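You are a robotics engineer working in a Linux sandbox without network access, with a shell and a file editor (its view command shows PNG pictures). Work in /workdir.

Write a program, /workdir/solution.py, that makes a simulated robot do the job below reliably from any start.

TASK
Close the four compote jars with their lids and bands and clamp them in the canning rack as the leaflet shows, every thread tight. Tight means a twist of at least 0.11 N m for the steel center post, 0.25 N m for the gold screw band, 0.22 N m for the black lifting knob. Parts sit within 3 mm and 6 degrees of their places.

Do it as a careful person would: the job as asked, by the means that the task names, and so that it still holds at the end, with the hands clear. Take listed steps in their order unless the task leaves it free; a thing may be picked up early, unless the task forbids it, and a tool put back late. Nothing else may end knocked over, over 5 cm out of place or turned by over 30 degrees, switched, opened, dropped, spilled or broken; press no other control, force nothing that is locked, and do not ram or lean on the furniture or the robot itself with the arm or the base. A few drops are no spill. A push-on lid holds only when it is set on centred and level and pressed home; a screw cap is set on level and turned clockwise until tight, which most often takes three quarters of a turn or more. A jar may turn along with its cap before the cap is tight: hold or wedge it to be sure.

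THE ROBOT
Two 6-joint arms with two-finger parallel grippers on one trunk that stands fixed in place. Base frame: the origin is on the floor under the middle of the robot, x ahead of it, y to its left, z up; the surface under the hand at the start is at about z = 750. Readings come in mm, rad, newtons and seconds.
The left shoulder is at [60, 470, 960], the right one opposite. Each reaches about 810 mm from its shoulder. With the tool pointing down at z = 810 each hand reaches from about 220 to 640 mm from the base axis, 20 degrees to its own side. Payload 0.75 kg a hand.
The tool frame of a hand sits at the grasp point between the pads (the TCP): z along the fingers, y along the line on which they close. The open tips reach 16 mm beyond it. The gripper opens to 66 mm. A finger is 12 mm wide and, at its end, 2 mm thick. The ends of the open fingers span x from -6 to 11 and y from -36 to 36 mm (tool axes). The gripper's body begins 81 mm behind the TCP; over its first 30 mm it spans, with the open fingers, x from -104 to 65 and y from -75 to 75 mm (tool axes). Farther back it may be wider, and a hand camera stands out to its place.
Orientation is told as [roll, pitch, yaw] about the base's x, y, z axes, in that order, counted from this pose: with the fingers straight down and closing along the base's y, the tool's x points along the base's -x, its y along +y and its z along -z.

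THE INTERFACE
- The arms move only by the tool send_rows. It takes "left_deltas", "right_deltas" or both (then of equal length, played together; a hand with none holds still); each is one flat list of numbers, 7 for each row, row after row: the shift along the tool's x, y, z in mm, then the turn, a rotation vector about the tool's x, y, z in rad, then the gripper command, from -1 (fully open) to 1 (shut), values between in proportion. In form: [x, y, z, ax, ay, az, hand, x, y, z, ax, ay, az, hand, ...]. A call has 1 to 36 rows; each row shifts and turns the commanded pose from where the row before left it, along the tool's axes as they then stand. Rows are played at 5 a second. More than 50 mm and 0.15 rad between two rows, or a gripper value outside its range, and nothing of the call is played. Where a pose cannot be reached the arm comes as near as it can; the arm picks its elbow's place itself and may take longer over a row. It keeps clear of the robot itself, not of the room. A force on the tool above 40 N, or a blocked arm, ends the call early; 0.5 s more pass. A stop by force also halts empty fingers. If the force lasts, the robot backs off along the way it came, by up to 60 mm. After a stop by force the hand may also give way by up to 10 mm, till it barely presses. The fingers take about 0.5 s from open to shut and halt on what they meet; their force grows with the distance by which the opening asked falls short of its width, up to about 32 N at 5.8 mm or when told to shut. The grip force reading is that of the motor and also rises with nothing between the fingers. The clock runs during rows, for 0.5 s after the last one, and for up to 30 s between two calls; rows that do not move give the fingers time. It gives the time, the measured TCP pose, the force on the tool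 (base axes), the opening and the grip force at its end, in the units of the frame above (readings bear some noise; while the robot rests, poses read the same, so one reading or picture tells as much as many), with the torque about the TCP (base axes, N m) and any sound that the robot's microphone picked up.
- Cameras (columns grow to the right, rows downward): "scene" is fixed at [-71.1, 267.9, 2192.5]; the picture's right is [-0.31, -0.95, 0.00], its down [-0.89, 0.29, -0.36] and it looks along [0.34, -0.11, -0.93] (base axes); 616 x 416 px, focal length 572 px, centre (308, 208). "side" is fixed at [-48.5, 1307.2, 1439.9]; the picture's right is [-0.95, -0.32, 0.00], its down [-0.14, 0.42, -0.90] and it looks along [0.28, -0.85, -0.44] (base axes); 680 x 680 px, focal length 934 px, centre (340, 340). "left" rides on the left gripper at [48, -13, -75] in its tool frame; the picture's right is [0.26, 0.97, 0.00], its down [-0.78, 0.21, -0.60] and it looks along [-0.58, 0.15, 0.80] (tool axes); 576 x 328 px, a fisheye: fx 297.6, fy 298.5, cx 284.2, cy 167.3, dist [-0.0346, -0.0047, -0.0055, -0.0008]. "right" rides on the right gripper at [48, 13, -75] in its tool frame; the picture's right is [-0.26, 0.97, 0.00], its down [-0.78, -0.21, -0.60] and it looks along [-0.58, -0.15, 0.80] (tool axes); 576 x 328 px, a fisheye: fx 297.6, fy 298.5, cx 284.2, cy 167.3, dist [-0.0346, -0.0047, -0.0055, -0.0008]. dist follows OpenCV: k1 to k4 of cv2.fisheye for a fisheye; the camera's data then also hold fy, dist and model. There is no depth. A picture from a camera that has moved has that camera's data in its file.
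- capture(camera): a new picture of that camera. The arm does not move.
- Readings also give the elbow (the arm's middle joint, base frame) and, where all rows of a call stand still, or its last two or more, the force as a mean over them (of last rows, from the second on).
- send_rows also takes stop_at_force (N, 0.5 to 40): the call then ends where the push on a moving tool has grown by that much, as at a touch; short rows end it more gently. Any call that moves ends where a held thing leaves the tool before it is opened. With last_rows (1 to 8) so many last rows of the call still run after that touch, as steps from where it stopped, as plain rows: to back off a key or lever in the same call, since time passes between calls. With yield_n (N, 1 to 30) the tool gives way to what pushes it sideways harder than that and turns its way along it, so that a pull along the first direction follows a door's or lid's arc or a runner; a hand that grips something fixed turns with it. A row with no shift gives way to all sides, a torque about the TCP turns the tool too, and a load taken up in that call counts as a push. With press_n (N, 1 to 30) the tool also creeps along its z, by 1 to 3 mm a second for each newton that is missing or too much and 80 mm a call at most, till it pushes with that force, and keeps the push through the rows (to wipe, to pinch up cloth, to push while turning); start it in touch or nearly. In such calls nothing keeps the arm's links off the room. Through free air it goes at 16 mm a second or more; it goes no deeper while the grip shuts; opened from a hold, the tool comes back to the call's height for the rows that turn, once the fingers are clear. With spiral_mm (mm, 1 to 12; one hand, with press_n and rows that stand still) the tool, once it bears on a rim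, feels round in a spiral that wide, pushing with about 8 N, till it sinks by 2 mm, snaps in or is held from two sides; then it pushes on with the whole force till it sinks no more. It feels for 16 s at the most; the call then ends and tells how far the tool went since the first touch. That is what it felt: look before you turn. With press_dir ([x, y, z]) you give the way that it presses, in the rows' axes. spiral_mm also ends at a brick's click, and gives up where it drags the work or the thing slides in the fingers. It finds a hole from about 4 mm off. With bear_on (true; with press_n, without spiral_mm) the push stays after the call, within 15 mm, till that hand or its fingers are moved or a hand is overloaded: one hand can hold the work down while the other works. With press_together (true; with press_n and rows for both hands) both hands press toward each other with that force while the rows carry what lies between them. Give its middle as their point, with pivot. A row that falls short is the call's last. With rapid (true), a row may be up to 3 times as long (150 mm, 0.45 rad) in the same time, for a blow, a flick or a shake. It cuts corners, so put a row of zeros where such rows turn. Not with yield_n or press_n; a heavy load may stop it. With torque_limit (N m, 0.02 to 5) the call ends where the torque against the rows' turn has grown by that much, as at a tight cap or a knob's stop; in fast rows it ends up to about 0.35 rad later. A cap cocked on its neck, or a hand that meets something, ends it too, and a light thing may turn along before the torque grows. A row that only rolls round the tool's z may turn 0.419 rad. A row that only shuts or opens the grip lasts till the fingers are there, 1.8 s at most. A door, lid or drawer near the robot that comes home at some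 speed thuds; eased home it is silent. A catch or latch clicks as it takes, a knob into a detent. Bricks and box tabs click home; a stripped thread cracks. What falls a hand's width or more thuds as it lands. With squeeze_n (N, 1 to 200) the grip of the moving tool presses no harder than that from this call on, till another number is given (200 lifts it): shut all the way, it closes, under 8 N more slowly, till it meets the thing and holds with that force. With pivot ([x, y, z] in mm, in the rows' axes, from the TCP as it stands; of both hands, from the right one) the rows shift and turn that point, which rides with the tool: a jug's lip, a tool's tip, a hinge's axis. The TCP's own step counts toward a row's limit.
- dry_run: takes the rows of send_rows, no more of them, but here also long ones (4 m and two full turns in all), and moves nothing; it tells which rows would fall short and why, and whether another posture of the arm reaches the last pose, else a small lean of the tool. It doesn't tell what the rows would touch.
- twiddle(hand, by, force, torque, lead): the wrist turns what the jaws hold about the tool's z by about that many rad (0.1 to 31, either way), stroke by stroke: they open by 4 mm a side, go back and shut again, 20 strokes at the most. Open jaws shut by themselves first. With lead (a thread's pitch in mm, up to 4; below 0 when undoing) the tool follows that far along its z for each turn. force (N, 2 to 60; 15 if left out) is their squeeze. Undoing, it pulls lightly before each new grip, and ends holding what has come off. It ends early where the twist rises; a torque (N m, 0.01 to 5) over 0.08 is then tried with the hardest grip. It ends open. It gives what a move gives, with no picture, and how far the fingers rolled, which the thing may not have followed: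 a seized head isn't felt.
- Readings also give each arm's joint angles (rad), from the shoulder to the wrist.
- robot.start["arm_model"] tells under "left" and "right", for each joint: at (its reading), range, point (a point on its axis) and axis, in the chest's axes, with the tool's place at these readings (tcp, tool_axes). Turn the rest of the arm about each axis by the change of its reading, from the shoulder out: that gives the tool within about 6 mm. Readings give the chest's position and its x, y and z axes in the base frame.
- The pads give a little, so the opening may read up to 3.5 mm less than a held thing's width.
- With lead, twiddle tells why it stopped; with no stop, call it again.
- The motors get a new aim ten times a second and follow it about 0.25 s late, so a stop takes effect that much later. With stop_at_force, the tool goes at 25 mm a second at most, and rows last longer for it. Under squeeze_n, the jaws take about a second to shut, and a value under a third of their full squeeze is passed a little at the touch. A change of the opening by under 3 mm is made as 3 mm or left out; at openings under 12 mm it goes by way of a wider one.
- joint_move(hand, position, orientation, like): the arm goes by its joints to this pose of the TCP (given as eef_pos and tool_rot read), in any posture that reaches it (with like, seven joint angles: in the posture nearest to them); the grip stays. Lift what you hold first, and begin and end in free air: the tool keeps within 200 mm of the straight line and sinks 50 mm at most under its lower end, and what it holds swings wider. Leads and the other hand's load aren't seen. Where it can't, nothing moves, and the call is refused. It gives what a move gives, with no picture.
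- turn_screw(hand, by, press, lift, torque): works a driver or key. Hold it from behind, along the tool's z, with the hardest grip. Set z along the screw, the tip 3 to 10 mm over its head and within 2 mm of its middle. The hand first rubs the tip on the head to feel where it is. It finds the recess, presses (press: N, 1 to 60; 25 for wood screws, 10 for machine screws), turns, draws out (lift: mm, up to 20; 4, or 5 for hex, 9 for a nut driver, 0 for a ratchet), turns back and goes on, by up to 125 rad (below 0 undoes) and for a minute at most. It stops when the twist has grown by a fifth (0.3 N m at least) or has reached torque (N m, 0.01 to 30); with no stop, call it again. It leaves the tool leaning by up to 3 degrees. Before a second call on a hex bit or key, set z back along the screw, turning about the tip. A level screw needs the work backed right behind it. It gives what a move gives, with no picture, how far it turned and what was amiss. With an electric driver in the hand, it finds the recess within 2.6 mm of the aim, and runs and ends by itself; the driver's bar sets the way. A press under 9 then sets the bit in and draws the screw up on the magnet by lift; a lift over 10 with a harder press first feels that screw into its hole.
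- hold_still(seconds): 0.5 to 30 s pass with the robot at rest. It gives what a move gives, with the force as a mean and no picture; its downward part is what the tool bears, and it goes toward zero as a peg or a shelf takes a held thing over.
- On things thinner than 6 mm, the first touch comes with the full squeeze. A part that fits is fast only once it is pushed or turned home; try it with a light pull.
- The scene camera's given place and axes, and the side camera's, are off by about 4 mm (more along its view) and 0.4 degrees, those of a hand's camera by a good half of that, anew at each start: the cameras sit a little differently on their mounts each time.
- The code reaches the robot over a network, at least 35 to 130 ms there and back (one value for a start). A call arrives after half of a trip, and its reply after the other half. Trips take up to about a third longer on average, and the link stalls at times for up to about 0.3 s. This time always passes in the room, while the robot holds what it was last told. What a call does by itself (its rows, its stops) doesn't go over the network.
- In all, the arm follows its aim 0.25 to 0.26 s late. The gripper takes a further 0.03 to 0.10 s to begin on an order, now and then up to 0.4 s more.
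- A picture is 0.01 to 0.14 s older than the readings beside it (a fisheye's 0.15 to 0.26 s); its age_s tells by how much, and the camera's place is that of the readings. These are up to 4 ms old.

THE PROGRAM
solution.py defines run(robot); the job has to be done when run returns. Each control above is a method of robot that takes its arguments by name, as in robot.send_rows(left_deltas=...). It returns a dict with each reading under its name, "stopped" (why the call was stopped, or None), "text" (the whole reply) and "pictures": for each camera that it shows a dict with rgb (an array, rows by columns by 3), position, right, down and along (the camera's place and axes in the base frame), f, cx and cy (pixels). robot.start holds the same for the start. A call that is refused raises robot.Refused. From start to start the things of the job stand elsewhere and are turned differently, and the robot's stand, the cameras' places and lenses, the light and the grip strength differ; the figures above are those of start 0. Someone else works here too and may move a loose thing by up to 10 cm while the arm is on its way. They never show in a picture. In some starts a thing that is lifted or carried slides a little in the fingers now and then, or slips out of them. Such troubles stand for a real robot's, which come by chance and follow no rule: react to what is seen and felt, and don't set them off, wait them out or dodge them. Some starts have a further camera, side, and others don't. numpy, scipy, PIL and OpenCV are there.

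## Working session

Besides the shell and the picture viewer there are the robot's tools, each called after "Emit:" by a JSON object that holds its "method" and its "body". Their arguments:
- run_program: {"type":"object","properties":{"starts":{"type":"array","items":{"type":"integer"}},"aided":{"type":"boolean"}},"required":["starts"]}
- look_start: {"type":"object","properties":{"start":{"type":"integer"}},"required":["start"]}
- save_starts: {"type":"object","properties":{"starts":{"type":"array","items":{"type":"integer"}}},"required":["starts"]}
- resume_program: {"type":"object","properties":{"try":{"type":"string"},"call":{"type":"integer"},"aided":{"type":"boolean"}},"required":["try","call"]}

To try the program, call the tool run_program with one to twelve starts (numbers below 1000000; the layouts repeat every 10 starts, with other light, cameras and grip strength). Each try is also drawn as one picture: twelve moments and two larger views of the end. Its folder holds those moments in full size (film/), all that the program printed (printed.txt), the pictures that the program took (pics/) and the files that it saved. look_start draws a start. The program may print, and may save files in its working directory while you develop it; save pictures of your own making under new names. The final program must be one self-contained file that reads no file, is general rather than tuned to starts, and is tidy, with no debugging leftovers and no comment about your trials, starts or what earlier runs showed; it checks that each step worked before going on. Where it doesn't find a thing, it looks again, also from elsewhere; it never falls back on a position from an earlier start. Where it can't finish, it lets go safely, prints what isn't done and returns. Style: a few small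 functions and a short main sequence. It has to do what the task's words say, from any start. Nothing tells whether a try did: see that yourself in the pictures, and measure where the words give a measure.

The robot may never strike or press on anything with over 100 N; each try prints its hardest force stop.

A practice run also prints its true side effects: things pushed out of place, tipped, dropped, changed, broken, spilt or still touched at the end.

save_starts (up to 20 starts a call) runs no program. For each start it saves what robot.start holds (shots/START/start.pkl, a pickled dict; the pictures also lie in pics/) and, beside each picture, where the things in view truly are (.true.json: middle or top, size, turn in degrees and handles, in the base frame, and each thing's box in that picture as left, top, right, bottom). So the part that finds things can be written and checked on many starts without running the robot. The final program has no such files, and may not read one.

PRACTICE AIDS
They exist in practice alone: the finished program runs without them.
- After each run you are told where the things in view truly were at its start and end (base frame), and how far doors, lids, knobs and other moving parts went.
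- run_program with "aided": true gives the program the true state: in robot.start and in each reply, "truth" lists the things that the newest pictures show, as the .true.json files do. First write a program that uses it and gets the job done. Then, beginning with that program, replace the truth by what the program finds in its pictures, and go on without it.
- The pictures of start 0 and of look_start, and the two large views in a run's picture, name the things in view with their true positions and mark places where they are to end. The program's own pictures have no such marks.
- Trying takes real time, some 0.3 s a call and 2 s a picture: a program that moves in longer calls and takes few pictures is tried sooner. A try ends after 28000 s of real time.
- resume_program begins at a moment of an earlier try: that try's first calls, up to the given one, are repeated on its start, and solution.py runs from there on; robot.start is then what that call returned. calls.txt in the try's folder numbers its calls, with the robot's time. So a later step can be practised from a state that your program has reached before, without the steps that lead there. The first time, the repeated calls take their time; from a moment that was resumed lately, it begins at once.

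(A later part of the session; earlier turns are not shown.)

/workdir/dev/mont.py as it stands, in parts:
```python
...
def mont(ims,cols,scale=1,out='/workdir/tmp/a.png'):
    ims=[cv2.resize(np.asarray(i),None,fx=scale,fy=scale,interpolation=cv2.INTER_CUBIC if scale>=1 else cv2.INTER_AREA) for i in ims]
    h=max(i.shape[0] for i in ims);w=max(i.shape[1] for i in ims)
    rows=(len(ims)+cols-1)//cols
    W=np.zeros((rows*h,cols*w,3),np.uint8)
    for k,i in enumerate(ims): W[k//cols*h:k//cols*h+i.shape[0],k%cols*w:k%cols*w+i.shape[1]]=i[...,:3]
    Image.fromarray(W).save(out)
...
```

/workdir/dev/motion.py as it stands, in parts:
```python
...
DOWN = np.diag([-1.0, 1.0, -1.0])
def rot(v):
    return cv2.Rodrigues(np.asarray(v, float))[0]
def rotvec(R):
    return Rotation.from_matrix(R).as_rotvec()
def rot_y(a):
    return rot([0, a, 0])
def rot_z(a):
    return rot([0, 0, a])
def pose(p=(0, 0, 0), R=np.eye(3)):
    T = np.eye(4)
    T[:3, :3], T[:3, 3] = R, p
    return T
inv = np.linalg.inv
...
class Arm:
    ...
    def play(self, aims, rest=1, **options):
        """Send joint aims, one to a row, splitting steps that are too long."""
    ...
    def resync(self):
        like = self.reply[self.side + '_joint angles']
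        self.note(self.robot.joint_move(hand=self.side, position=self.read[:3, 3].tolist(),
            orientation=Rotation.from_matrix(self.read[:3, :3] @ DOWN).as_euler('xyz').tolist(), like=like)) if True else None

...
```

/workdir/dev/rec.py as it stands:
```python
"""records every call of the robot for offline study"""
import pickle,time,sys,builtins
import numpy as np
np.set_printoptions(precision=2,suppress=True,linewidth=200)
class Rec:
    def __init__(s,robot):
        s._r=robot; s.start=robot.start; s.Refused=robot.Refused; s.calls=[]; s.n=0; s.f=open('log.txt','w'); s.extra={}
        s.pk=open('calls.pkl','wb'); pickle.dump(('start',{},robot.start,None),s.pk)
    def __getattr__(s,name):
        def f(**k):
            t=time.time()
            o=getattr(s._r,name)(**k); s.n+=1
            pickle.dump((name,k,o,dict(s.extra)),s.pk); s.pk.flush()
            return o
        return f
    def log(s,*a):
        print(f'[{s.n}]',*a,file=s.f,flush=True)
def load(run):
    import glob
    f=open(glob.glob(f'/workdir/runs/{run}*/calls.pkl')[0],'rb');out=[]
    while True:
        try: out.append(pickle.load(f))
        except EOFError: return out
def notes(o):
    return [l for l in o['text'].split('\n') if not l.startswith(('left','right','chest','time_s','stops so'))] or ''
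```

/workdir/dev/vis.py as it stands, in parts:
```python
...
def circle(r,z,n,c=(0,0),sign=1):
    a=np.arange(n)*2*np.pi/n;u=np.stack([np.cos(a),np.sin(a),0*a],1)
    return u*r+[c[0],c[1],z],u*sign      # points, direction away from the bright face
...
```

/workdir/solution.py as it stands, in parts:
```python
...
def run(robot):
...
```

Emit:
{"method": "run_program", "body": {"starts": [1,11,14], "aided": true}}

```text
start 1: the program ran to its end; ended at 230 s after 129 calls; force stops 0; side effects: none; picture: runs/006_start1/film.png
truly, at the start (base frame, mm): apple compote jar middle [282.0, 340.0, 793.0], turned 81.0 degrees; glass jar lid middle [260.0, 118.0, 765.0], turned -123.0 degrees; blueberry compote jar middle [297.0, 263.0, 793.0], turned 95.0 degrees; glass jar lid middle [296.0, -159.0, 769.0], turned -87.0 degrees; apple compote jar middle [291.0, 468.0, 793.0], turned 3.0 degrees; glass jar lid middle [542.0, -189.0, 769.0], turned -26.0 degrees; blueberry compote jar middle [540.0, 270.0, 793.0], turned -104.0 degrees; glass jar lid middle [502.0, -273.0, 769.0], turned 74.0 degrees; hold-down plate middle [521.0, 460.0, 769.0], turned -139.0 degrees; red collar middle [525.0, 12.0, 768.0], turned -18.0 degrees; steel center post middle [328.0, 70.0, 810.0], turned -90.0 degrees; gold screw band middle [421.0, -92.0, 772.0], turned -105.0 degrees; gold screw band middle [283.0, -304.0, 768.0], turned 0.0 degrees; gold screw band middle [418.0, -176.0, 772.0], turned -90.0 degrees; gold screw band middle [363.0, -271.0, 772.0], turned 25.0 degrees; black lifting knob middle [427.0, -6.0, 774.0], turned 0.0 degrees
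truly, at the end (base frame, mm): apple compote jar middle [282.0, 340.0, 793.0], turned 81.0 degrees; glass jar lid middle [260.0, 118.0, 765.0], turned -123.0 degrees; blueberry compote jar middle [297.0, 263.0, 793.0], turned 95.0 degrees; glass jar lid middle [332.0, -203.0, 769.0], turned -97.0 degrees; apple compote jar middle [291.0, 468.0, 793.0], turned 3.0 degrees; glass jar lid middle [542.0, -189.0, 769.0], turned -26.0 degrees; blueberry compote jar middle [540.0, 270.0, 793.0], turned -104.0 degrees; glass jar lid middle [502.0, -273.0, 769.0], turned 75.0 degrees; hold-down plate middle [521.0, 460.0, 769.0], turned -139.0 degrees; red collar middle [525.0, 12.0, 768.0], turned -18.0 degrees; steel center post middle [328.0, 70.0, 810.0], turned -90.0 degrees; gold screw band middle [421.0, -92.0, 772.0], turned -105.0 degrees; gold screw band middle [283.0, -304.0, 768.0], turned 0.0 degrees; gold screw band middle [418.0, -176.0, 772.0], turned -90.0 degrees; gold screw band middle [363.0, -271.0, 772.0], turned 25.0 degrees; black lifting knob middle [427.0, -6.0, 774.0], turned 0.0 degrees
cannot [250.96 133.91 837.84] [-1.06  0.15  2.32 -0.    0.16 -0.09]
cannot [502.71 460.4  826.84] [-0.02  0.31  2.14 -0.    0.14  0.  ]

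start 11: the program ran to its end; ended at 236 s after 129 calls; force stops 0; side effects: none; picture: runs/006_start11/film.png
truly, at the start (base frame, mm): apple compote jar middle [282.0, 340.0, 793.0], turned 81.0 degrees; glass jar lid middle [260.0, 118.0, 765.0], turned -123.0 degrees; blueberry compote jar middle [297.0, 263.0, 793.0], turned 95.0 degrees; glass jar lid middle [296.0, -159.0, 769.0], turned -87.0 degrees; apple compote jar middle [291.0, 468.0, 793.0], turned 3.0 degrees; glass jar lid middle [542.0, -189.0, 769.0], turned -26.0 degrees; blueberry compote jar middle [540.0, 270.0, 793.0], turned -104.0 degrees; glass jar lid middle [502.0, -273.0, 769.0], turned 74.0 degrees; hold-down plate middle [521.0, 460.0, 769.0], turned -139.0 degrees; red collar middle [525.0, 12.0, 768.0], turned -18.0 degrees; steel center post middle [328.0, 70.0, 810.0], turned -90.0 degrees; gold screw band middle [421.0, -92.0, 772.0], turned -105.0 degrees; gold screw band middle [283.0, -304.0, 768.0], turned 0.0 degrees; gold screw band middle [418.0, -176.0, 772.0], turned -90.0 degrees; gold screw band middle [363.0, -271.0, 772.0], turned 25.0 degrees; black lifting knob middle [427.0, -6.0, 774.0], turned 0.0 degrees
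truly, at the end (base frame, mm): apple compote jar middle [282.0, 340.0, 793.0], turned 81.0 degrees; glass jar lid middle [260.0, 118.0, 765.0], turned -123.0 degrees; blueberry compote jar middle [297.0, 263.0, 793.0], turned 95.0 degrees; glass jar lid middle [296.0, -159.0, 769.0], turned -87.0 degrees; apple compote jar middle [291.0, 468.0, 793.0], turned 3.0 degrees; glass jar lid middle [542.0, -189.0, 769.0], turned -26.0 degrees; blueberry compote jar middle [540.0, 270.0, 793.0], turned -104.0 degrees; glass jar lid middle [502.0, -273.0, 769.0], turned 74.0 degrees; hold-down plate middle [521.0, 460.0, 769.0], turned -139.0 degrees; red collar middle [525.0, 12.0, 768.0], turned -18.0 degrees; steel center post middle [328.0, 70.0, 810.0], turned -90.0 degrees; gold screw band middle [421.0, -92.0, 772.0], turned -105.0 degrees; gold screw band middle [283.0, -304.0, 768.0], turned 0.0 degrees; gold screw band middle [418.0, -176.0, 772.0], turned -90.0 degrees; gold screw band middle [363.0, -271.0, 772.0], turned 25.0 degrees; black lifting knob middle [427.0, -6.0, 774.0], turned 0.0 degrees
cannot [250.96 133.91 837.84] [-1.06  0.15  2.32 -0.    0.16 -0.09]
cannot [502.71 460.4  826.84] [-0.02  0.31  2.14 -0.    0.14  0.  ]

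start 14: the program ran to its end; ended at 261 s after 143 calls; force stops 0; side effects: none; picture: runs/006_start14/film.png
truly, at the start (base frame, mm): apple compote jar middle [488.0, 130.0, 793.0], turned -80.0 degrees; glass jar lid middle [307.0, -27.0, 764.0], turned 20.0 degrees; blueberry compote jar middle [428.0, 214.0, 793.0], turned -157.0 degrees; glass jar lid middle [461.0, -179.0, 769.0], turned 103.0 degrees; apple compote jar middle [333.0, 369.0, 793.0], turned -119.0 degrees; glass jar lid middle [347.0, -405.0, 769.0], turned 11.0 degrees; blueberry compote jar middle [377.0, 107.0, 793.0], turned -130.0 degrees; glass jar lid middle [309.0, -195.0, 765.0], turned 171.0 degrees; hold-down plate middle [549.0, 342.0, 769.0], turned 90.0 degrees; red collar middle [308.0, -105.0, 762.0], turned -155.0 degrees; steel center post middle [378.0, -80.0, 810.0], turned -90.0 degrees; gold screw band middle [547.0, -388.0, 772.0], turned 146.0 degrees; gold screw band middle [452.0, -274.0, 772.0], turned 17.0 degrees; gold screw band middle [455.0, -354.0, 772.0], turned 1.0 degrees; gold screw band middle [544.0, -257.0, 772.0], turned 161.0 degrees; black lifting knob middle [611.0, -285.0, 774.0], turned 5.0 degrees
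truly, at the end (base frame, mm): apple compote jar middle [488.0, 130.0, 793.0], turned -80.0 degrees; glass jar lid middle [307.0, -27.0, 764.0], turned 20.0 degrees; blueberry compote jar middle [428.0, 214.0, 793.0], turned -157.0 degrees; glass jar lid middle [461.0, -179.0, 769.0], turned 103.0 degrees; apple compote jar middle [411.0, 330.0, 793.0], turned -119.0 degrees; glass jar lid middle [347.0, -405.0, 769.0], turned 10.0 degrees; blueberry compote jar middle [377.0, 107.0, 793.0], turned -130.0 degrees; glass jar lid middle [309.0, -195.0, 765.0], turned 171.0 degrees; hold-down plate middle [549.0, 342.0, 769.0], turned 90.0 degrees; red collar middle [308.0, -105.0, 762.0], turned -155.0 degrees; steel center post middle [378.0, -80.0, 810.0], turned -90.0 degrees; gold screw band middle [547.0, -388.0, 772.0], turned 146.0 degrees; gold screw band middle [452.0, -274.0, 772.0], turned 16.0 degrees; gold screw band middle [455.0, -354.0, 772.0], turned 1.0 degrees; gold screw band middle [544.0, -257.0, 772.0], turned 161.0 degrees; black lifting knob middle [611.0, -285.0, 774.0], turned 5.0 degrees
cannot [ 297.72 -120.13  826.84] [ 0.97  0.27  2.19 -0.    0.18 -0.09]
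```

```bash
cd /workdir; ls runs; ls -l --time-style=full-iso runs/00[678]*/log.txt runs/00[678]*/solution.py; sed -n '18,60p' runs/006*/log.txt | cut -c1-260 | sed 's/  */ /g' | grep -v "^left\|^right\|^chest" | head -40
```

```text
002_start0
003_start7
004_start8
005_start8
006_start1
006_start11
006_start14
-rw-r--r-- 1 agent agent 13025 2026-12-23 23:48:41.230801475 +0000 runs/006_start1/log.txt
-rw-r--r-- 1 agent agent  1638 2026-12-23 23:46:03.569327126 +0000 runs/006_start1/solution.py
-rw-r--r-- 1 agent agent 13020 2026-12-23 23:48:43.647697406 +0000 runs/006_start11/log.txt
-rw-r--r-- 1 agent agent  1638 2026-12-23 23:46:03.764662743 +0000 runs/006_start11/solution.py
-rw-r--r-- 1 agent agent 13807 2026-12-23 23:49:00.774802079 +0000 runs/006_start14/log.txt
-rw-r--r-- 1 agent agent  1638 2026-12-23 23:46:03.030853746 +0000 runs/006_start14/solution.py
[2] l [ 300. 620. 1100.] err [-3.8 -2.6 -3.9] lag [ 0.32 -0.9 -0.32 0.09 0.4 0.27] [ 1. -1. 1. 1. 1. 1.] 
[3] time_s: 5.2
[4] r [ 300. -620. 1100.] err [-6.4 1.5 -3.3] lag [ 0.07 -0.64 -0.44 0.03 0.22 0.19] [-1. -1. 1. -1. 1. -1.] 
[6] every row is in reach
[8] l [296.2 617.4 950. ] err [-4. -3.4 -7.2] lag [ 0.36 -0.18 -0.03 -0.2 -0.31 0.31] [ 1. 1. 1. -1. -1. 1.] 
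[9] l [282. 340. 930.] err [-5.5 1.8 -0.8] lag [-0.1 -0.57 -0.06 0.06 -0.49 0.05] [-1. -1. 1. -1. -1. 1.] 
[10] l [271.64 346.06 874. ] err [-5.94 3.64 -7.1 ] lag [ 0.07 -0.12 -0.34 0.35 0.35 -0.16] [ 1. 1. 1. 1. -1. -1.] 
[12] l [265.7 349.7 930. ] err [-2.8 1.4 1.5] lag [-0.06 -0.45 -1. 0.08 0.16 -0.28] [-1. -1. -1. 1. 1. 1.] 
[13] l [ 300. 450. 1000.] err [-2.2 -0.9 1.4] lag [ 0.36 -0.95 -0.58 -0.08 -0.06 0.29] [ 1. -1. -1. -1. 1. -1.] 
[14] l [297.8 449.1 950. ] err [-5.1 1.3 -6.9] lag [-0.21 -0.01 -0.17 -0.05 -0.11 0.21] [-1. 1. 1. 1. -1. 1.] 
[15] l [260. 118. 930.] err [-3.5 -0.4 -9.1] lag [ 0.2 -0.7 -0.83 -0.08 0.65 0.16] [-1. 1. -1. -1. 1. 1.] 
[16] l [254.07 128.43 838. ] err [-3.17 6.57 -8.6 ] lag [ 0.07 -0.42 0.08 0.34 -0.35 -0.52] [ 1. 1. 1. 1. -1. -1.] 
[18] l [267.58 127.31 833. ] err [-1.58 3.49 -5.3 ] lag [ 0.24 -0.24 -0.78 -0.08 0.19 0.25] [ 1. 1. -1. 1. 1. 1.] 
[20] l [248.13 116.26 833. ] err [-2.33 1.14 -2.5 ] lag [-0.04 -1.75 -0.58 -0.05 0.1 -0.13] [-1. -1. -1. -1. 1. -1.] 
[21] l [250.96 133.91 837.84] err [ -5.16 -16.51 -7.34] lag [-0.04 -1.75 -0.58 -0.05 0.1 -0.13] [-1. -1. -1. -1. 1. -1.] 
[22] l [245.8 117.4 930. ] err [-1.1 2.3 -1.9] lag [-0.16 -1.43 -0.89 0.08 0.22 0.11] [-1. -1. -1. 1. 1. 1.] 
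[23] l [ 300. 450. 1000.] err [-5.7 -2.3 -3.3] lag [ 0.87 -0.75 -0.25 -0.2 0.42 0.65] [ 1. -1. 1. -1. 1. -1.] 
[24] l [294.3 447.7 950. ] err [-6.8 0.2 -8.2] lag [ 0.1 0.12 -0.56 0.06 0.04 0.46] [ 1. 1. 1. -1. -1. 1.] 
[25] l [297. 263. 930.] err [-2.1 1.7 -5.5] lag [-0.07 -0.1 -1.11 0. -0.02 -0.16] [-1. 1. -1. 1. -1. 1.] 
[26] l [287.96 270.89 874. ] err [-5.16 5.61 -5.7 ] lag [-0.04 0.04 -0.07 -0.05 -0.49 -0.3 ] [ 1. 1. 1. -1. -1. -1.] 
[28] l [282.8 276.5 930. ] err [-1.7 2.6 -1. ] lag [-0.29 -1.12 -1.03 0.07 0.34 -0.28] [-1. -1. -1. 1. 1. -1.] 
[29] l [ 300. 450. 1000.] err [-0.9 0.2 -1.9] lag [-0.02 -1.32 -0.92 0.03 0.65 -0. ] [ 1. -1. -1. -1. 1. -1.] 
[30] r [ 293.6 -618.5 950. ] err [-5.1 2.8 -9.6] lag [-0.03 -0.08 -0.63 0.07 0.48 -0.02] [-1. 1. 1. 1. -1. 1.] 
```

```bash
cd /workdir
cat > tmp/t4.py <<'E'
import sys; sys.path.insert(0,'/workdir/dev')
from vis import *; from mont import mont; from rec import load
ims=[];seen={}
for run in('006_start1/','006_start11','006_start14'):
    import glob
    f=open('/workdir/runs/'+run.strip('/')+'/calls.pkl','rb')
    while True:
        try: n,k,o,e=pickle.load(f)
        except EOFError: break
        if n=='capture' and 'low' in e.get('tag','') and k['camera']!='scene':
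            if run=='006_start1/' and 'jar' in e['tag']: continue
            im=o['pictures'][k['camera']]['rgb'][::-1,::-1]
            if seen.get(e['tag'],0)<(2 if 'post' in e['tag'] or 'lid' in e['tag'] else 1):
                seen[e['tag']]=seen.get(e['tag'],0)+1
                ims.append(im[128:328,190:390]);print(run,e['tag'])
mont(ims,4,2.2)
E
python3 tmp/t4.py
```

```text
006_start1/ steel center post low
006_start1/ gold screw band low
006_start11 blueberry compote jar low
006_start11 steel center post low
006_start14 apple compote jar low
006_start14 glass jar lid low
006_start14 hold-down plate low
```

View /workdir/tmp/a.png

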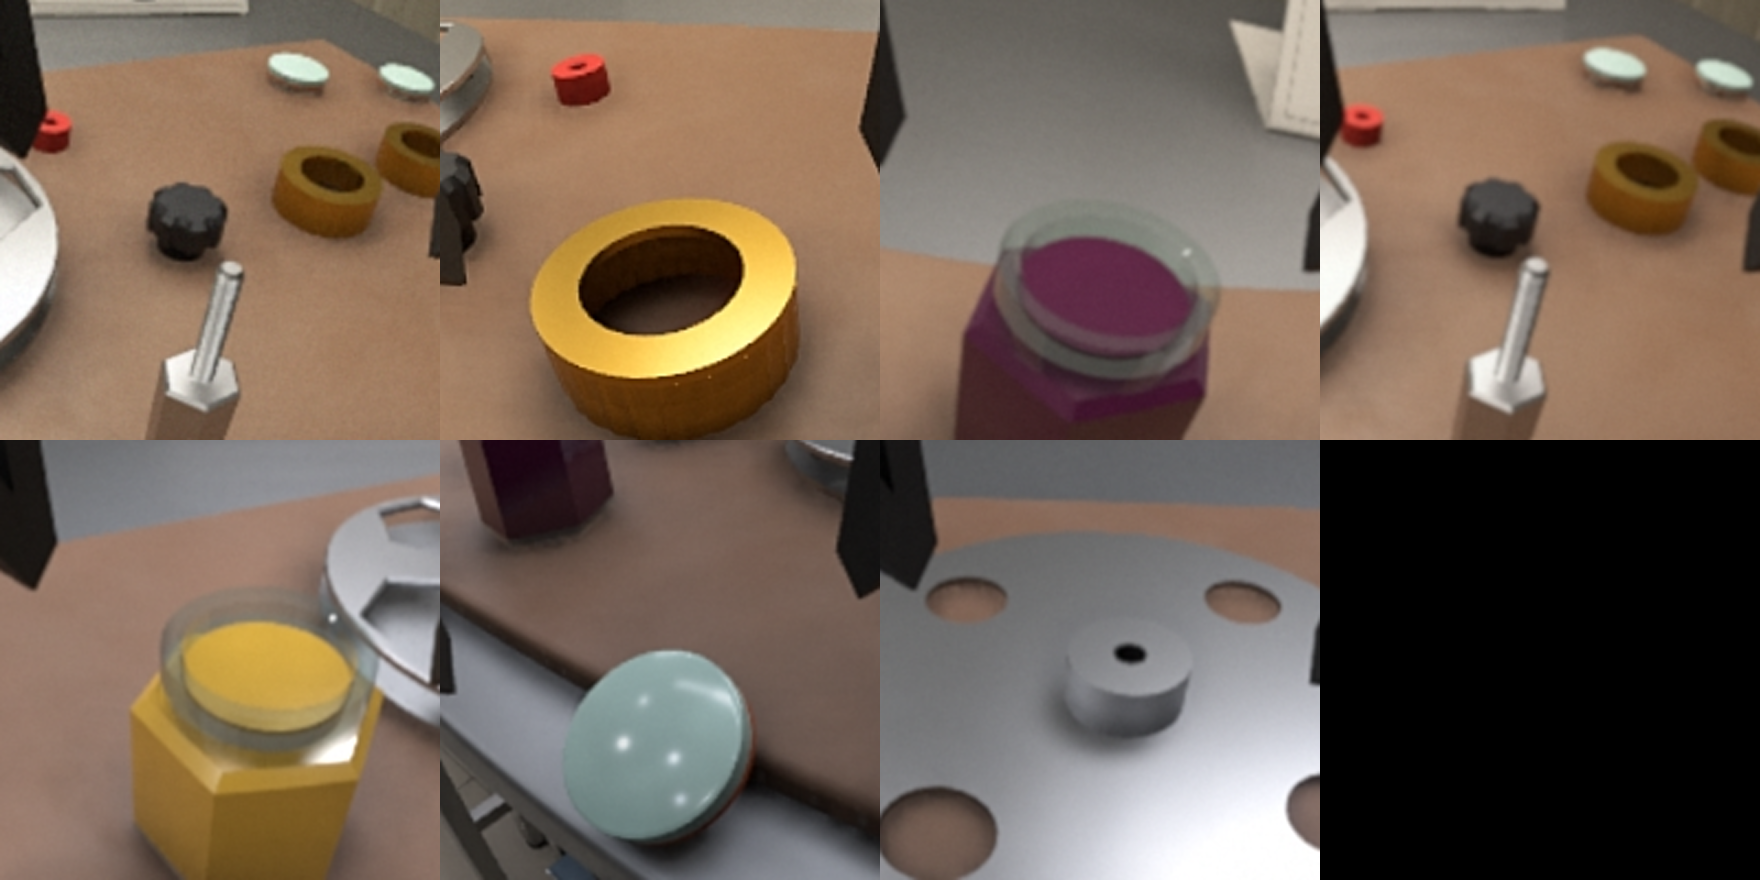

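```bash
cd /workdir; sed -i 's/def load(run):/def load(run):\n    run=run+("*" if "start" not in run else "")/; s#runs/{run}\*/calls.pkl#runs/{run}/calls.pkl#' dev/rec.py
cat > solution.py <<'E'
import sys; sys.path.insert(0,'/workdir/dev')
from motion import *; from rec import *
def run(robot):
    robot=Rec(robot)
    L=Arm(robot,'left');R=Arm(robot,'right')
    def go(a,T,n=1,**k):
        for i in range(n): ok=a.go(T,**k)
        robot.log(a.side[0],T[:3,3],'err',a.read[:3,3]-T[:3,3],'lag',np.degrees(a.aim-a.q),a.gap,a.force,notes(a.reply))
        robot.extra[a.side]=a.read
        return ok
    def shot(a,tag):
        robot.extra['tag']=tag; return robot.capture(camera=a.side)
    def grip(a,g): a.grip=g; a.play([],rest=4); robot.log('gap',a.gap,a.reply[a.side+'_finger_force'])
    def up(a,z): go(a,pose([*a.read[:2,3],z],a.read[:3,:3]))
    for a in (L,R):
        q=a.q.copy();a.resync();a.aim=q
    def Y(p,yaw): return pose(p,rot_z(yaw)@DOWN)
    go(L,Y([400,250,1000],0))
    # right camera looks along +y
    def eye(p,yaw,pitch,dist):
        look=rot_z(yaw)@[np.cos(pitch),0,np.sin(pitch)]
        Rr=rot_z(yaw+.15)@rot_y(-(pitch+np.pi/2-.62))@DOWN
        return pose(np.array(p)-look*dist-Rr@[48,13,-75],Rr)
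    go(R,Y([400,-200,1000],1.2))
    P=np.array([400,130,930.])
    go(R,eye(P+[0,0,20],1.57,0,235),2)
    go(L,Y(P,0),2);shot(R,'fingers side');shot(L,'own')
    go(L,Y(P,-1.57),2);shot(R,'fingers front')
    for g in (-.6,-.2,.2,.6,.9): grip(L,g);shot(L,'own')
    shot(R,'fingers front');grip(L,-1)
    go(L,Y(P,1.57),2);shot(R,'fingers back')
    for name,c,z,yaw in (('post',[378,120],810,0),('jar',[347,202],805,np.radians(36-30)),('band',[338,50],782,0),('collar',[466,332],781,0),('plate',[381,598],784,0),('lid',[325,-107],782,0)):
        if name=='lid':
            go(L,Y([400,300,1000],0));go(R,Y([325,-107,900],0));go(R,Y([325,-107,820],0),2);go(R,Y([325,-107,z],0),2,step=8);grip(R,1);up(R,850);go(R,Y([370,10,850],0));go(R,Y([370,10,z+1],0),2,step=10);grip(R,-1);up(R,900);go(R,Y([400,-200,1000],1.2))
            c=[370,10]
        go(R,eye(P,1.57,0,400))
        go(L,Y([*c,930],yaw));go(L,Y([*c,z+55],yaw),2);shot(L,name+' before');go(L,Y([*c,z],yaw),2,step=8);T=L.read.copy();shot(L,name+' around')
        grip(L,1);up(L,930);shot(L,name+' held')
        go(L,Y(P,-1.2),2)
        go(R,eye(P+[0,0,-5],1.57,0,175 if name=='plate' else 150),2);shot(R,name+' side')
        go(R,eye(P+[0,0,-15],1.57,.3,175 if name=='plate' else 150),2);shot(R,name+' under')
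        go(R,eye(P,1.57,0,400))
        go(L,Y([*c,930],yaw));go(L,pose(T[:3,3]+[0,0,30],T[:3,:3]));go(L,T,2,step=8);grip(L,-1);up(L,930)
E
```

```text
(no output)
```

Emit:
{"method": "run_program", "body": {"starts": [18], "aided": true}}

```text
start 18: the program ran to its end; ended at 286 s after 198 calls; force stops 2, the hardest at 40 N; side effects: none; picture: runs/007_start18/film.png
truly, at the start (base frame, mm): apple compote jar middle [653.0, 405.0, 793.0], turned -156.0 degrees; glass jar lid middle [312.0, -198.0, 766.0], turned -98.0 degrees; blueberry compote jar middle [526.0, 528.0, 793.0], turned -6.0 degrees; glass jar lid middle [595.0, -86.0, 769.0], turned -179.0 degrees; apple compote jar middle [347.0, 202.0, 793.0], turned 36.0 degrees; glass jar lid middle [626.0, 35.0, 769.0], turned -156.0 degrees; blueberry compote jar middle [367.0, 391.0, 793.0], turned -142.0 degrees; glass jar lid middle [325.0, -107.0, 769.0], turned -164.0 degrees; hold-down plate middle [381.0, 598.0, 769.0], turned 87.0 degrees; red collar middle [466.0, 332.0, 768.0], turned -144.0 degrees; steel center post middle [378.0, 120.0, 810.0], turned -90.0 degrees; gold screw band middle [470.0, 10.0, 772.0], turned 9.0 degrees; gold screw band middle [338.0, 50.0, 772.0], turned 96.0 degrees; gold screw band middle [414.0, -138.0, 772.0], turned 82.0 degrees; gold screw band middle [516.0, -200.0, 772.0], turned 104.0 degrees; black lifting knob middle [588.0, -178.0, 774.0], turned -61.0 degrees
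truly, at the end (base frame, mm): apple compote jar middle [653.0, 405.0, 793.0], turned -156.0 degrees; glass jar lid middle [312.0, -198.0, 766.0], turned -98.0 degrees; blueberry compote jar middle [526.0, 528.0, 793.0], turned -6.0 degrees; glass jar lid middle [595.0, -86.0, 769.0], turned -180.0 degrees; apple compote jar middle [343.0, 207.0, 793.0], turned 36.0 degrees; glass jar lid middle [626.0, 35.0, 769.0], turned -156.0 degrees; blueberry compote jar middle [367.0, 391.0, 793.0], turned -142.0 degrees; glass jar lid middle [398.0, 17.0, 769.0], turned -154.0 degrees; hold-down plate middle [375.0, 597.0, 769.0], turned 83.0 degrees; red collar middle [464.0, 334.0, 768.0], turned -153.0 degrees; steel center post middle [376.0, 132.0, 810.0], turned -111.0 degrees; gold screw band middle [470.0, 10.0, 772.0], turned 9.0 degrees; gold screw band middle [332.0, 111.0, 772.0], turned 102.0 degrees; gold screw band middle [414.0, -138.0, 772.0], turned 82.0 degrees; gold screw band middle [516.0, -200.0, 772.0], turned 104.0 degrees; black lifting knob middle [588.0, -178.0, 774.0], turned -61.0 degrees
```

```bash
cd /workdir; grep "gap\|stop" runs/007*/log.txt | cut -c1-200 | tr '\n' ';'; cat > tmp/t4.py <<'E'
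import sys; sys.path.insert(0,'/workdir/dev')
from vis import *; from mont import mont; from rec import load
ims=[]
for n,k,o,e in load('007'):
    if n=='capture' and k['camera']=='right' and 'fingers' in e['tag']: ims.append(o['pictures']['right']['rgb'][::-1,::-1])
mont([(255*(i/255.)**.6).astype(np.uint8) for i in ims],2,1.4)
E
python3 tmp/t4.py
```

```text
[14] gap 52.9 0.0;[16] gap 40.0 0.0;[18] gap 25.9 0.0;[20] gap 13.0 0.0;[22] gap 4.0 0.1;[25] gap 65.9 0.1;[37] gap 17.6 33.1;[53] gap 65.9 0.0;[63] gap 50.0 32.6;[79] gap 65.9 0.0;[89] gap 20.2 33.3;[105] gap 65.9 0.0;[115] gap 18.7 33.4;[131] gap 65.9 0.2;[141] gap 25.2 32.5;[157] gap 40.7 0.1;[165] gap 40.3 32.9;[170] gap 65.2 0.0;[181] gap 0.0 26.4;[197] gap 49.7 0.0;
```

View /workdir/tmp/a.png

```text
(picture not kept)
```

```bash
cd /workdir
cat > tmp/t4.py <<'E'
import sys; sys.path.insert(0,'/workdir/dev')
from vis import *; from mont import mont; from rec import load
ims=[]
for n,k,o,e in load('007'):
    if n=='capture' and k['camera']=='right' and 'fingers' not in e['tag'] and 'lid' not in e['tag']: ims.append(o['pictures']['right']['rgb'][::-1,::-1][60:300,190:410]);print(e['tag'],end=';')
mont([(255*(i/255.)**.8).astype(np.uint8) for i in ims],5,1.6)
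E
python3 tmp/t4.py
```

```text
post side;post under;jar side;jar under;band side;band under;collar side;collar under;plate side;plate under;
```

View /workdir/tmp/a.png

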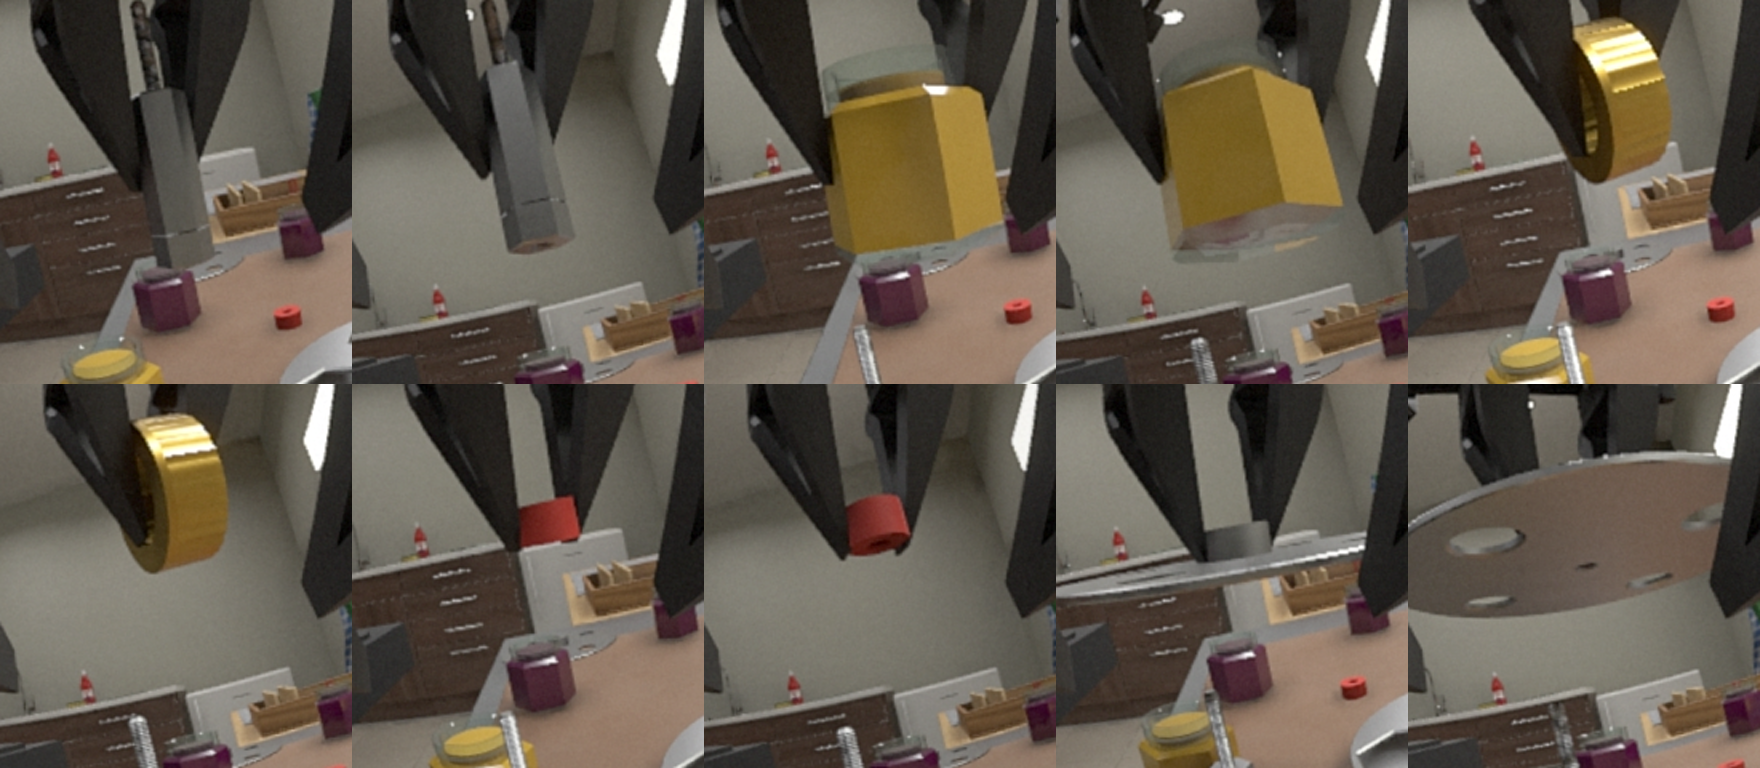

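```bash
cd /workdir; cat > dev/vision.py <<'E'
from motion import *
from collections import namedtuple

def unit(v):
    return v/(np.linalg.norm(v, axis=-1, keepdims=True) + 1e-12)
def apply(T, P):
    return np.asarray(P) @ T[:3, :3].T + T[:3, 3]
def nudge(d):
    return pose(d[:3], rot(d[3:]))
def offset(T):
    return np.r_[T[:3, 3], rotvec(T[:3, :3])]

class View:
    def __init__(self, picture):
        self.rgb = picture['rgb']
        axes = np.array([picture['right'], picture['down'], picture['along']]).T
        self.T = pose(picture['position'], Rotation.from_matrix(axes).as_matrix())
        self.focal = np.array([picture['f'], picture.get('fy', picture['f'])])
        self.dist = picture.get('dist')
        self.centre = np.array([picture['cx'], picture['cy']]) - (0.5 if self.dist is None else 0)
        self.size = np.array(self.rgb.shape[1::-1])
        self.free = np.zeros(self.rgb.shape[:2], np.uint8)
        self.free[3:-3, 3:-3] = 1
        if self.dist is not None:
            v, u = np.indices(self.free.shape)
            self.free[np.hypot(u - self.centre[0], v - self.centre[1]) > 0.985*self.focal[0]] = 0
        self.tone = cv2.GaussianBlur(np.sqrt(self.rgb + np.float32(8))*20, (0, 0), 0.8)
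        self.slope = [cv2.Sobel(self.tone, cv2.CV_32F, *d, scale=1/8) for d in ((1, 0), (0, 1))]
        self._maps = None

    def pixels(self, X):
        if self.dist is None:
            return X[..., :2]/X[..., 2:]*self.focal + self.centre
        r = np.hypot(X[..., 0], X[..., 1]) + 1e-9
        angle = np.minimum(np.arctan2(r, X[..., 2]), 1.5)
        bent = angle*np.polyval([*self.dist[::-1], 1], angle**2)
        return X[..., :2]*(bent/r)[..., None]*self.focal + self.centre

    def rays(self, uv):
        d = (np.asarray(uv, float) - self.centre)/self.focal
        if self.dist is None:
            return unit(np.concatenate([d, np.ones_like(d[..., :1])], -1))
        bent = angle = np.linalg.norm(d, axis=-1, keepdims=True) + 1e-9
        for _ in range(8):
            angle = bent/np.polyval([*self.dist[::-1], 1], angle**2)
        return np.concatenate([d*np.sin(angle)/bent, np.cos(angle)], -1)

    def sample(self, image, uv, blend=cv2.INTER_LINEAR):
        flat = np.asarray(uv, np.float32).reshape(-1, 2)
        n = len(flat)
        flat = np.concatenate([flat, np.zeros((-n % 512 + 512, 2), np.float32)]).reshape(-1, 512, 2)
        out = cv2.remap(image, flat, None, blend)
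        return out.reshape((-1,) + image.shape[2:])[:n].reshape(np.shape(uv)[:-1] + image.shape[2:])

    def sees(self, uv):
        return self.sample(self.free, uv, cv2.INTER_NEAREST) > 0

    def edge_maps(self):
        """Edge strength across each of eight directions."""
        if self._maps is None:
            self._maps = []
            for a in np.arange(8)*np.pi/8:
                across = np.linalg.norm(np.cos(a)*self.slope[0] + np.sin(a)*self.slope[1], axis=2)
                along = np.linalg.norm(np.sin(a)*self.slope[0] - np.cos(a)*self.slope[1], axis=2)
                self._maps.append(cv2.GaussianBlur((np.maximum(across - along, 0)/(across + 8)).astype(np.float32), (0, 0), 0.8))
        return self._maps

    def trace(self, X, D):
        """Pixels and picture normals of edge points X with directions D (camera frame)."""
        uv = self.pixels(X)
        return uv, unit(self.pixels(X + 0.05*D) - uv)[:, ::-1]*[1, -1]

    def match(self, uv, normal, span):
        """Offset along each normal to the likeliest edge, and that edge's strength."""
        steps = np.arange(-span - 0.5, span + 0.51, 0.5)
        tangent = normal[:, ::-1]*[1, -1]
        at = uv[:, None, None] + normal[:, None, None]*steps[:, None, None] + tangent[:, None, None]*np.array([-1., 0, 1])[:, None]
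        gx, gy = (self.sample(g, at).mean(2) for g in self.slope)
        power = np.linalg.norm(gx*normal[:, None, :1] + gy*normal[:, None, 1:], axis=2)
        cross = np.linalg.norm(gx*tangent[:, None, :1] + gy*tangent[:, None, 1:], axis=2)
        a, b, c = power[:, :-2], power[:, 1:-1], power[:, 2:]
        worth = ((b >= a) & (b > c) & (b > 2*cross[:, 1:-1]))*b/(b + 8)
        i = (worth*np.exp(-0.7*(steps[1:-1]/span)**2)).argmax(1)
        k = np.arange(len(uv))
        a, b, c = a[k, i], b[k, i], c[k, i]
        return steps[1:-1][i] + 0.25*np.clip((a - c)/np.minimum(a - 2*b + c, -1e-6), -1, 1), worth[k, i]

Solid = namedtuple('Solid', 'profile sides at turn', defaults=(0, (0, 0), 0))

def solid_edges(solid, eye):
    """Points and directions of the rims and outlines of a turned or six-sided solid that face the eye."""
    r, z = np.array(solid.profile, float).T
    base = np.array([*solid.at, 0.0])
    eye = eye - base
    dr, dz = np.diff(r), np.diff(z)
    P, D = [], []
    for k in range(1, len(r) - 1):
        n = 6*int(np.clip(r[k]/2.2, 2, 16))
        a = solid.turn + 2*np.pi*(np.arange(n) + 0.5)/n - np.pi/6
        facing = solid.turn + (np.arange(n)*6//n)*np.pi/3 if solid.sides else a
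        out = np.c_[np.cos(facing), np.sin(facing), 0*a]
        p = np.c_[np.cos(a), np.sin(a), 0*a]*(r[k]/np.cos(a - facing))[:, None] + [0, 0, z[k]]
        front = [((eye - p)*(out*dz[j] - [0, 0, dr[j]])).sum(1) > 0 for j in (k - 1, k)]
        convex = dr[k - 1]*dz[k] - dz[k - 1]*dr[k] > 0
        keep = front[0] | front[1] if convex else front[0] & front[1]
        P.append(p[keep])
        D.append(np.cross([0, 0, 1.0], out[keep]))
    for k in np.flatnonzero(dz > 5):
        if solid.sides:
            a = solid.turn + np.pi/6 + np.arange(6)*np.pi/3
            shown = lambda b: eye[0]*np.cos(b) + eye[1]*np.sin(b) > r[k]
            a, radius = a[shown(a - np.pi/6) | shown(a + np.pi/6)], r[k]/np.cos(np.pi/6)
        else:
            d = np.hypot(eye[0], eye[1])
            a, radius = np.arctan2(eye[1], eye[0]) + np.array([-1, 1] if d > 1.2*r[k] else [])*np.arccos(min(r[k]/d, 1)), r[k]
        for b in a:
            h = np.arange(z[k] + 1.5, z[k + 1] - 1, 3)
            P.append(np.c_[radius*np.cos(b) + 0*h, radius*np.sin(b) + 0*h, h])
            D.append(np.tile([0, 0, 1.0], (len(h), 1)))
    return np.concatenate(P) + base, np.concatenate(D)

def hidden(shape, P, eye, margin=-0.5):
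    """Which points P a shape hides from the eye (all in the shape's frame)."""
    out = np.zeros(len(P), bool)
    d = eye - P
    rise = np.where(np.abs(d[:, 2]) < 1e-6, 1e-6, d[:, 2])
    for solid in shape:
        for (r0, z0), (r1, z1) in zip(solid.profile, solid.profile[1:]):
            if z1 > z0:
                ends = np.sort([(z0 - min(margin, 0)/5 - P[:, 2])/rise, (z1 + min(margin, 0)/5 - P[:, 2])/rise], axis=0).clip(0, 1)
                flat = P[:, :2] - solid.at
                t = np.clip(-(flat*d[:, :2]).sum(1)/((d[:, :2]**2).sum(1) + 1e-9), *ends)
                near = flat + t[:, None]*d[:, :2]
                if solid.sides:
                    a = solid.turn + np.arange(3)*np.pi/3
                    size = np.abs(near @ [np.cos(a), np.sin(a)]).max(1)
                else:
                    size = np.linalg.norm(near, axis=1)
                out |= (ends[1] > ends[0]) & (size < min(r0, r1) + margin)
    return out

def edges(group, T, screens=()):
    """Visible edges of a group of (shape, pose) that stands at T in the camera's frame; screens hide them."""
    eye = inv(T)[:3, 3]
    P, D = [], []
    for shape, S in group:
        for solid in shape:
            p, d = solid_edges(solid, apply(inv(S), eye))
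            P.append(apply(S, p))
            D.append(d @ S[:3, :3].T)
    P, D = np.concatenate(P), np.concatenate(D)
    keep = np.ones(len(P), bool)
    for shape, S, margin in [(*g, -0.5) for g in group] + [(shape, inv(T) @ S, 2.0) for shape, S in screens]:
        keep &= ~hidden(shape, apply(inv(S), P), apply(inv(S), eye), margin)
    return P[keep], D[keep]

Fit = namedtuple('Fit', 'T share count spread')

def refine(view, model, T, prior, sigma, spans=(4, 3, 2, 1.5, 1.5)):
    """Move pose T (camera frame) till the edges of model(T) lie on the picture's."""
    stiff = 1/np.asarray(sigma, float)**2
    for span in spans:
        P, D = model(T)
        uv, normal = view.trace(apply(T, P), D @ T[:3, :3].T)
        keep = view.sees(uv)
        if keep.sum() < 8:
            return Fit(T, 0.0, 0, np.asarray(sigma, float))
        P, uv, normal = P[keep], uv[keep], normal[keep]
        miss, worth = view.match(uv, normal, span)
        X = apply(T, P)
        G = np.stack([((view.pixels(X + 0.01*axis) - uv)*normal).sum(1)*100 for axis in T[:3, :3].T], 1)
        J = np.c_[G, np.cross(P, G)]
        step = np.zeros(6)
        for _ in range(4):
            left = miss - J @ step
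            weight = worth/(1 + (left/(0.3*span))**2)**2*2
            H = J.T @ (J*weight[:, None]) + np.diag(stiff)
            step = np.linalg.solve(H, J.T @ (weight*miss) - stiff*offset(inv(prior) @ T))
        T = T @ nudge(step)
    good = (np.abs(left) < 0.7) & (worth > 0.2)
    return Fit(T, good.mean(), int(good.sum()), np.sqrt(np.diag(inv(H))))

def slide(view, model, T, reach):
    """Best place for the model's outline within reach (pixels): its score and the pose that puts it there."""
    P, D = model(T)
    uv, normal = view.trace(apply(T, P), D @ T[:3, :3].T)
    keep = view.sees(uv)
    if keep.sum() < 8:
        return 0.0, T
    bins = np.round(np.arctan2(normal[:, 1], normal[:, 0])*8/np.pi).astype(int) % 8
    maps = [np.pad(np.where(view.free, m, 0.1), reach, constant_values=0.1) for m in view.edge_maps()]
    total = sum(maps[b][v:v + 2*reach + 1, u:u + 2*reach + 1] for (u, v), b in zip(np.round(uv[keep]).astype(int), bins[keep]))
    best = np.array(np.unravel_index(total.argmax(), total.shape))[::-1] - reach
    middle = apply(T, P[keep].mean(0))
    shift = view.rays(view.pixels(middle) + best)*np.linalg.norm(middle) - middle
    return total.max()/(keep.sum() + 8), pose(shift) @ T
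E
cat > tmp/t5.py <<'E'
import sys; sys.path.insert(0,'/workdir/dev')
from vision import *; from mont import mont; from rec import load
import pickle
from scipy.optimize import least_squares
from scipy.sparse import lil_matrix
def tool(o,k): return pose(o[k+'_eef_pos'],Rotation.from_euler('xyz',o[k+'_tool_rot']).as_matrix()@DOWN)
data=[];mounts=[];names=[]
for s in range(20):
    st=pickle.load(open(f'shots/{s}/start.pkl','rb'))
    for k in('left','right'):
        v=View(st['pictures'][k]);mounts.append(inv(tool(st,k))@v.T);data.append((v,len(mounts)-1,st[k+'_finger_gap']));names.append((s,k))
mounts=np.array(mounts)
print(offset(mounts[0]),offset(mounts[1]),mounts[::2,:3,3].mean(0),mounts[::2,:3,3].std(0),mounts[1::2,:3,3].mean(0), np.degrees([offset(m)[3:] for m in mounts[::2]]).std(0), data[2][0].focal,data[4][0].focal,data[4][0].centre)
gap=66
for n,k,o,e in load('007')[:40]:
    if 'left_finger_gap' in o: gap=o['left_finger_gap']
    if n=='capture' and e['tag']=='own' and gap>20: data.append((View(o['pictures']['left']),36,gap))
def lines(g,gap):
    A,B,B2,C,Dd=g[0:3],g[3:6],g[6:9],np.r_[g[9:11],-40],np.r_[g[11:13],-20]
    P=[];D=[]
    for s in(1,-1):
        for a,b,n in((A,C,22),(A,B,5),(B2,Dd,16)):
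            t=np.linspace(.12,.9,n)[:,None] if n<10 else np.linspace(.05,1,n)[:,None]
            P.append((a+(b-a)*t+[0,gap/2,0])*[1,s,1]);D.append(np.tile(unit(b-a)*[1,s,1],(n,1)))
    return np.concatenate(P),np.concatenate(D)
g=np.array([-4,0,16, 8,0,16, 8,2,16, -20,5, 20,13.])
# hand-picked points, start 8 left
v=data[16][0];M=mounts[16]
pts={'A':[(207.3,185.3),(388,228.7)],'B':[(198,207.3),(386,254)],'C':[(186,0),(489,0)],'D':[(97,118.7),(576,225)]}
def tri(p):
    f=lambda X:np.concatenate([v.pixels(apply(inv(M),X*[1,s,1]))-(np.array([575.5,327.5])-q) for s,q in zip((1,-1),p)])
    r=least_squares(f,[0,33,10.]);return r.x,r.fun
for k in 'AB': print(k,tri(pts[k]))
pickle.dump((data,mounts,names),open('tmp/fing.pkl','wb'))
ims=[]
for i in(16,17,36,41,42,43):
    v,m,gap=data[i];im=cv2.resize((255*(v.rgb/255.)**.6).astype(np.uint8),None,fx=2,fy=2,interpolation=cv2.INTER_CUBIC)
    for q in v.pixels(apply(inv(mounts[m]),lines(g,gap)[0])): cv2.circle(im,tuple((q*2+.5).round().astype(int)),1,(0,255,0),-1)
    ims.append(im[::-1,::-1])
mont(ims[:4],2,.75)
E
python3 tmp/t5.py
```

```text
[ 48.2  -13.42 -75.    -0.54  -0.42   1.26] [ 47.89  12.59 -75.25  -0.45  -0.58   1.76] [ 47.84 -12.3  -74.96] [0.84 0.94 0.12] [ 47.68  12.56 -75.11] [0.05 0.06 0.07] [297.6 298.5] [297.6 298.5] [284.2 167.3]
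A (array([-8.93, 41.6 , 38.68]), array([ 0.23, -0.87, -0.16,  0.83]))
B (array([ 1.42, 42.98, 42.27]), array([ 0.22, -0.74, -0.13,  0.7 ]))
```

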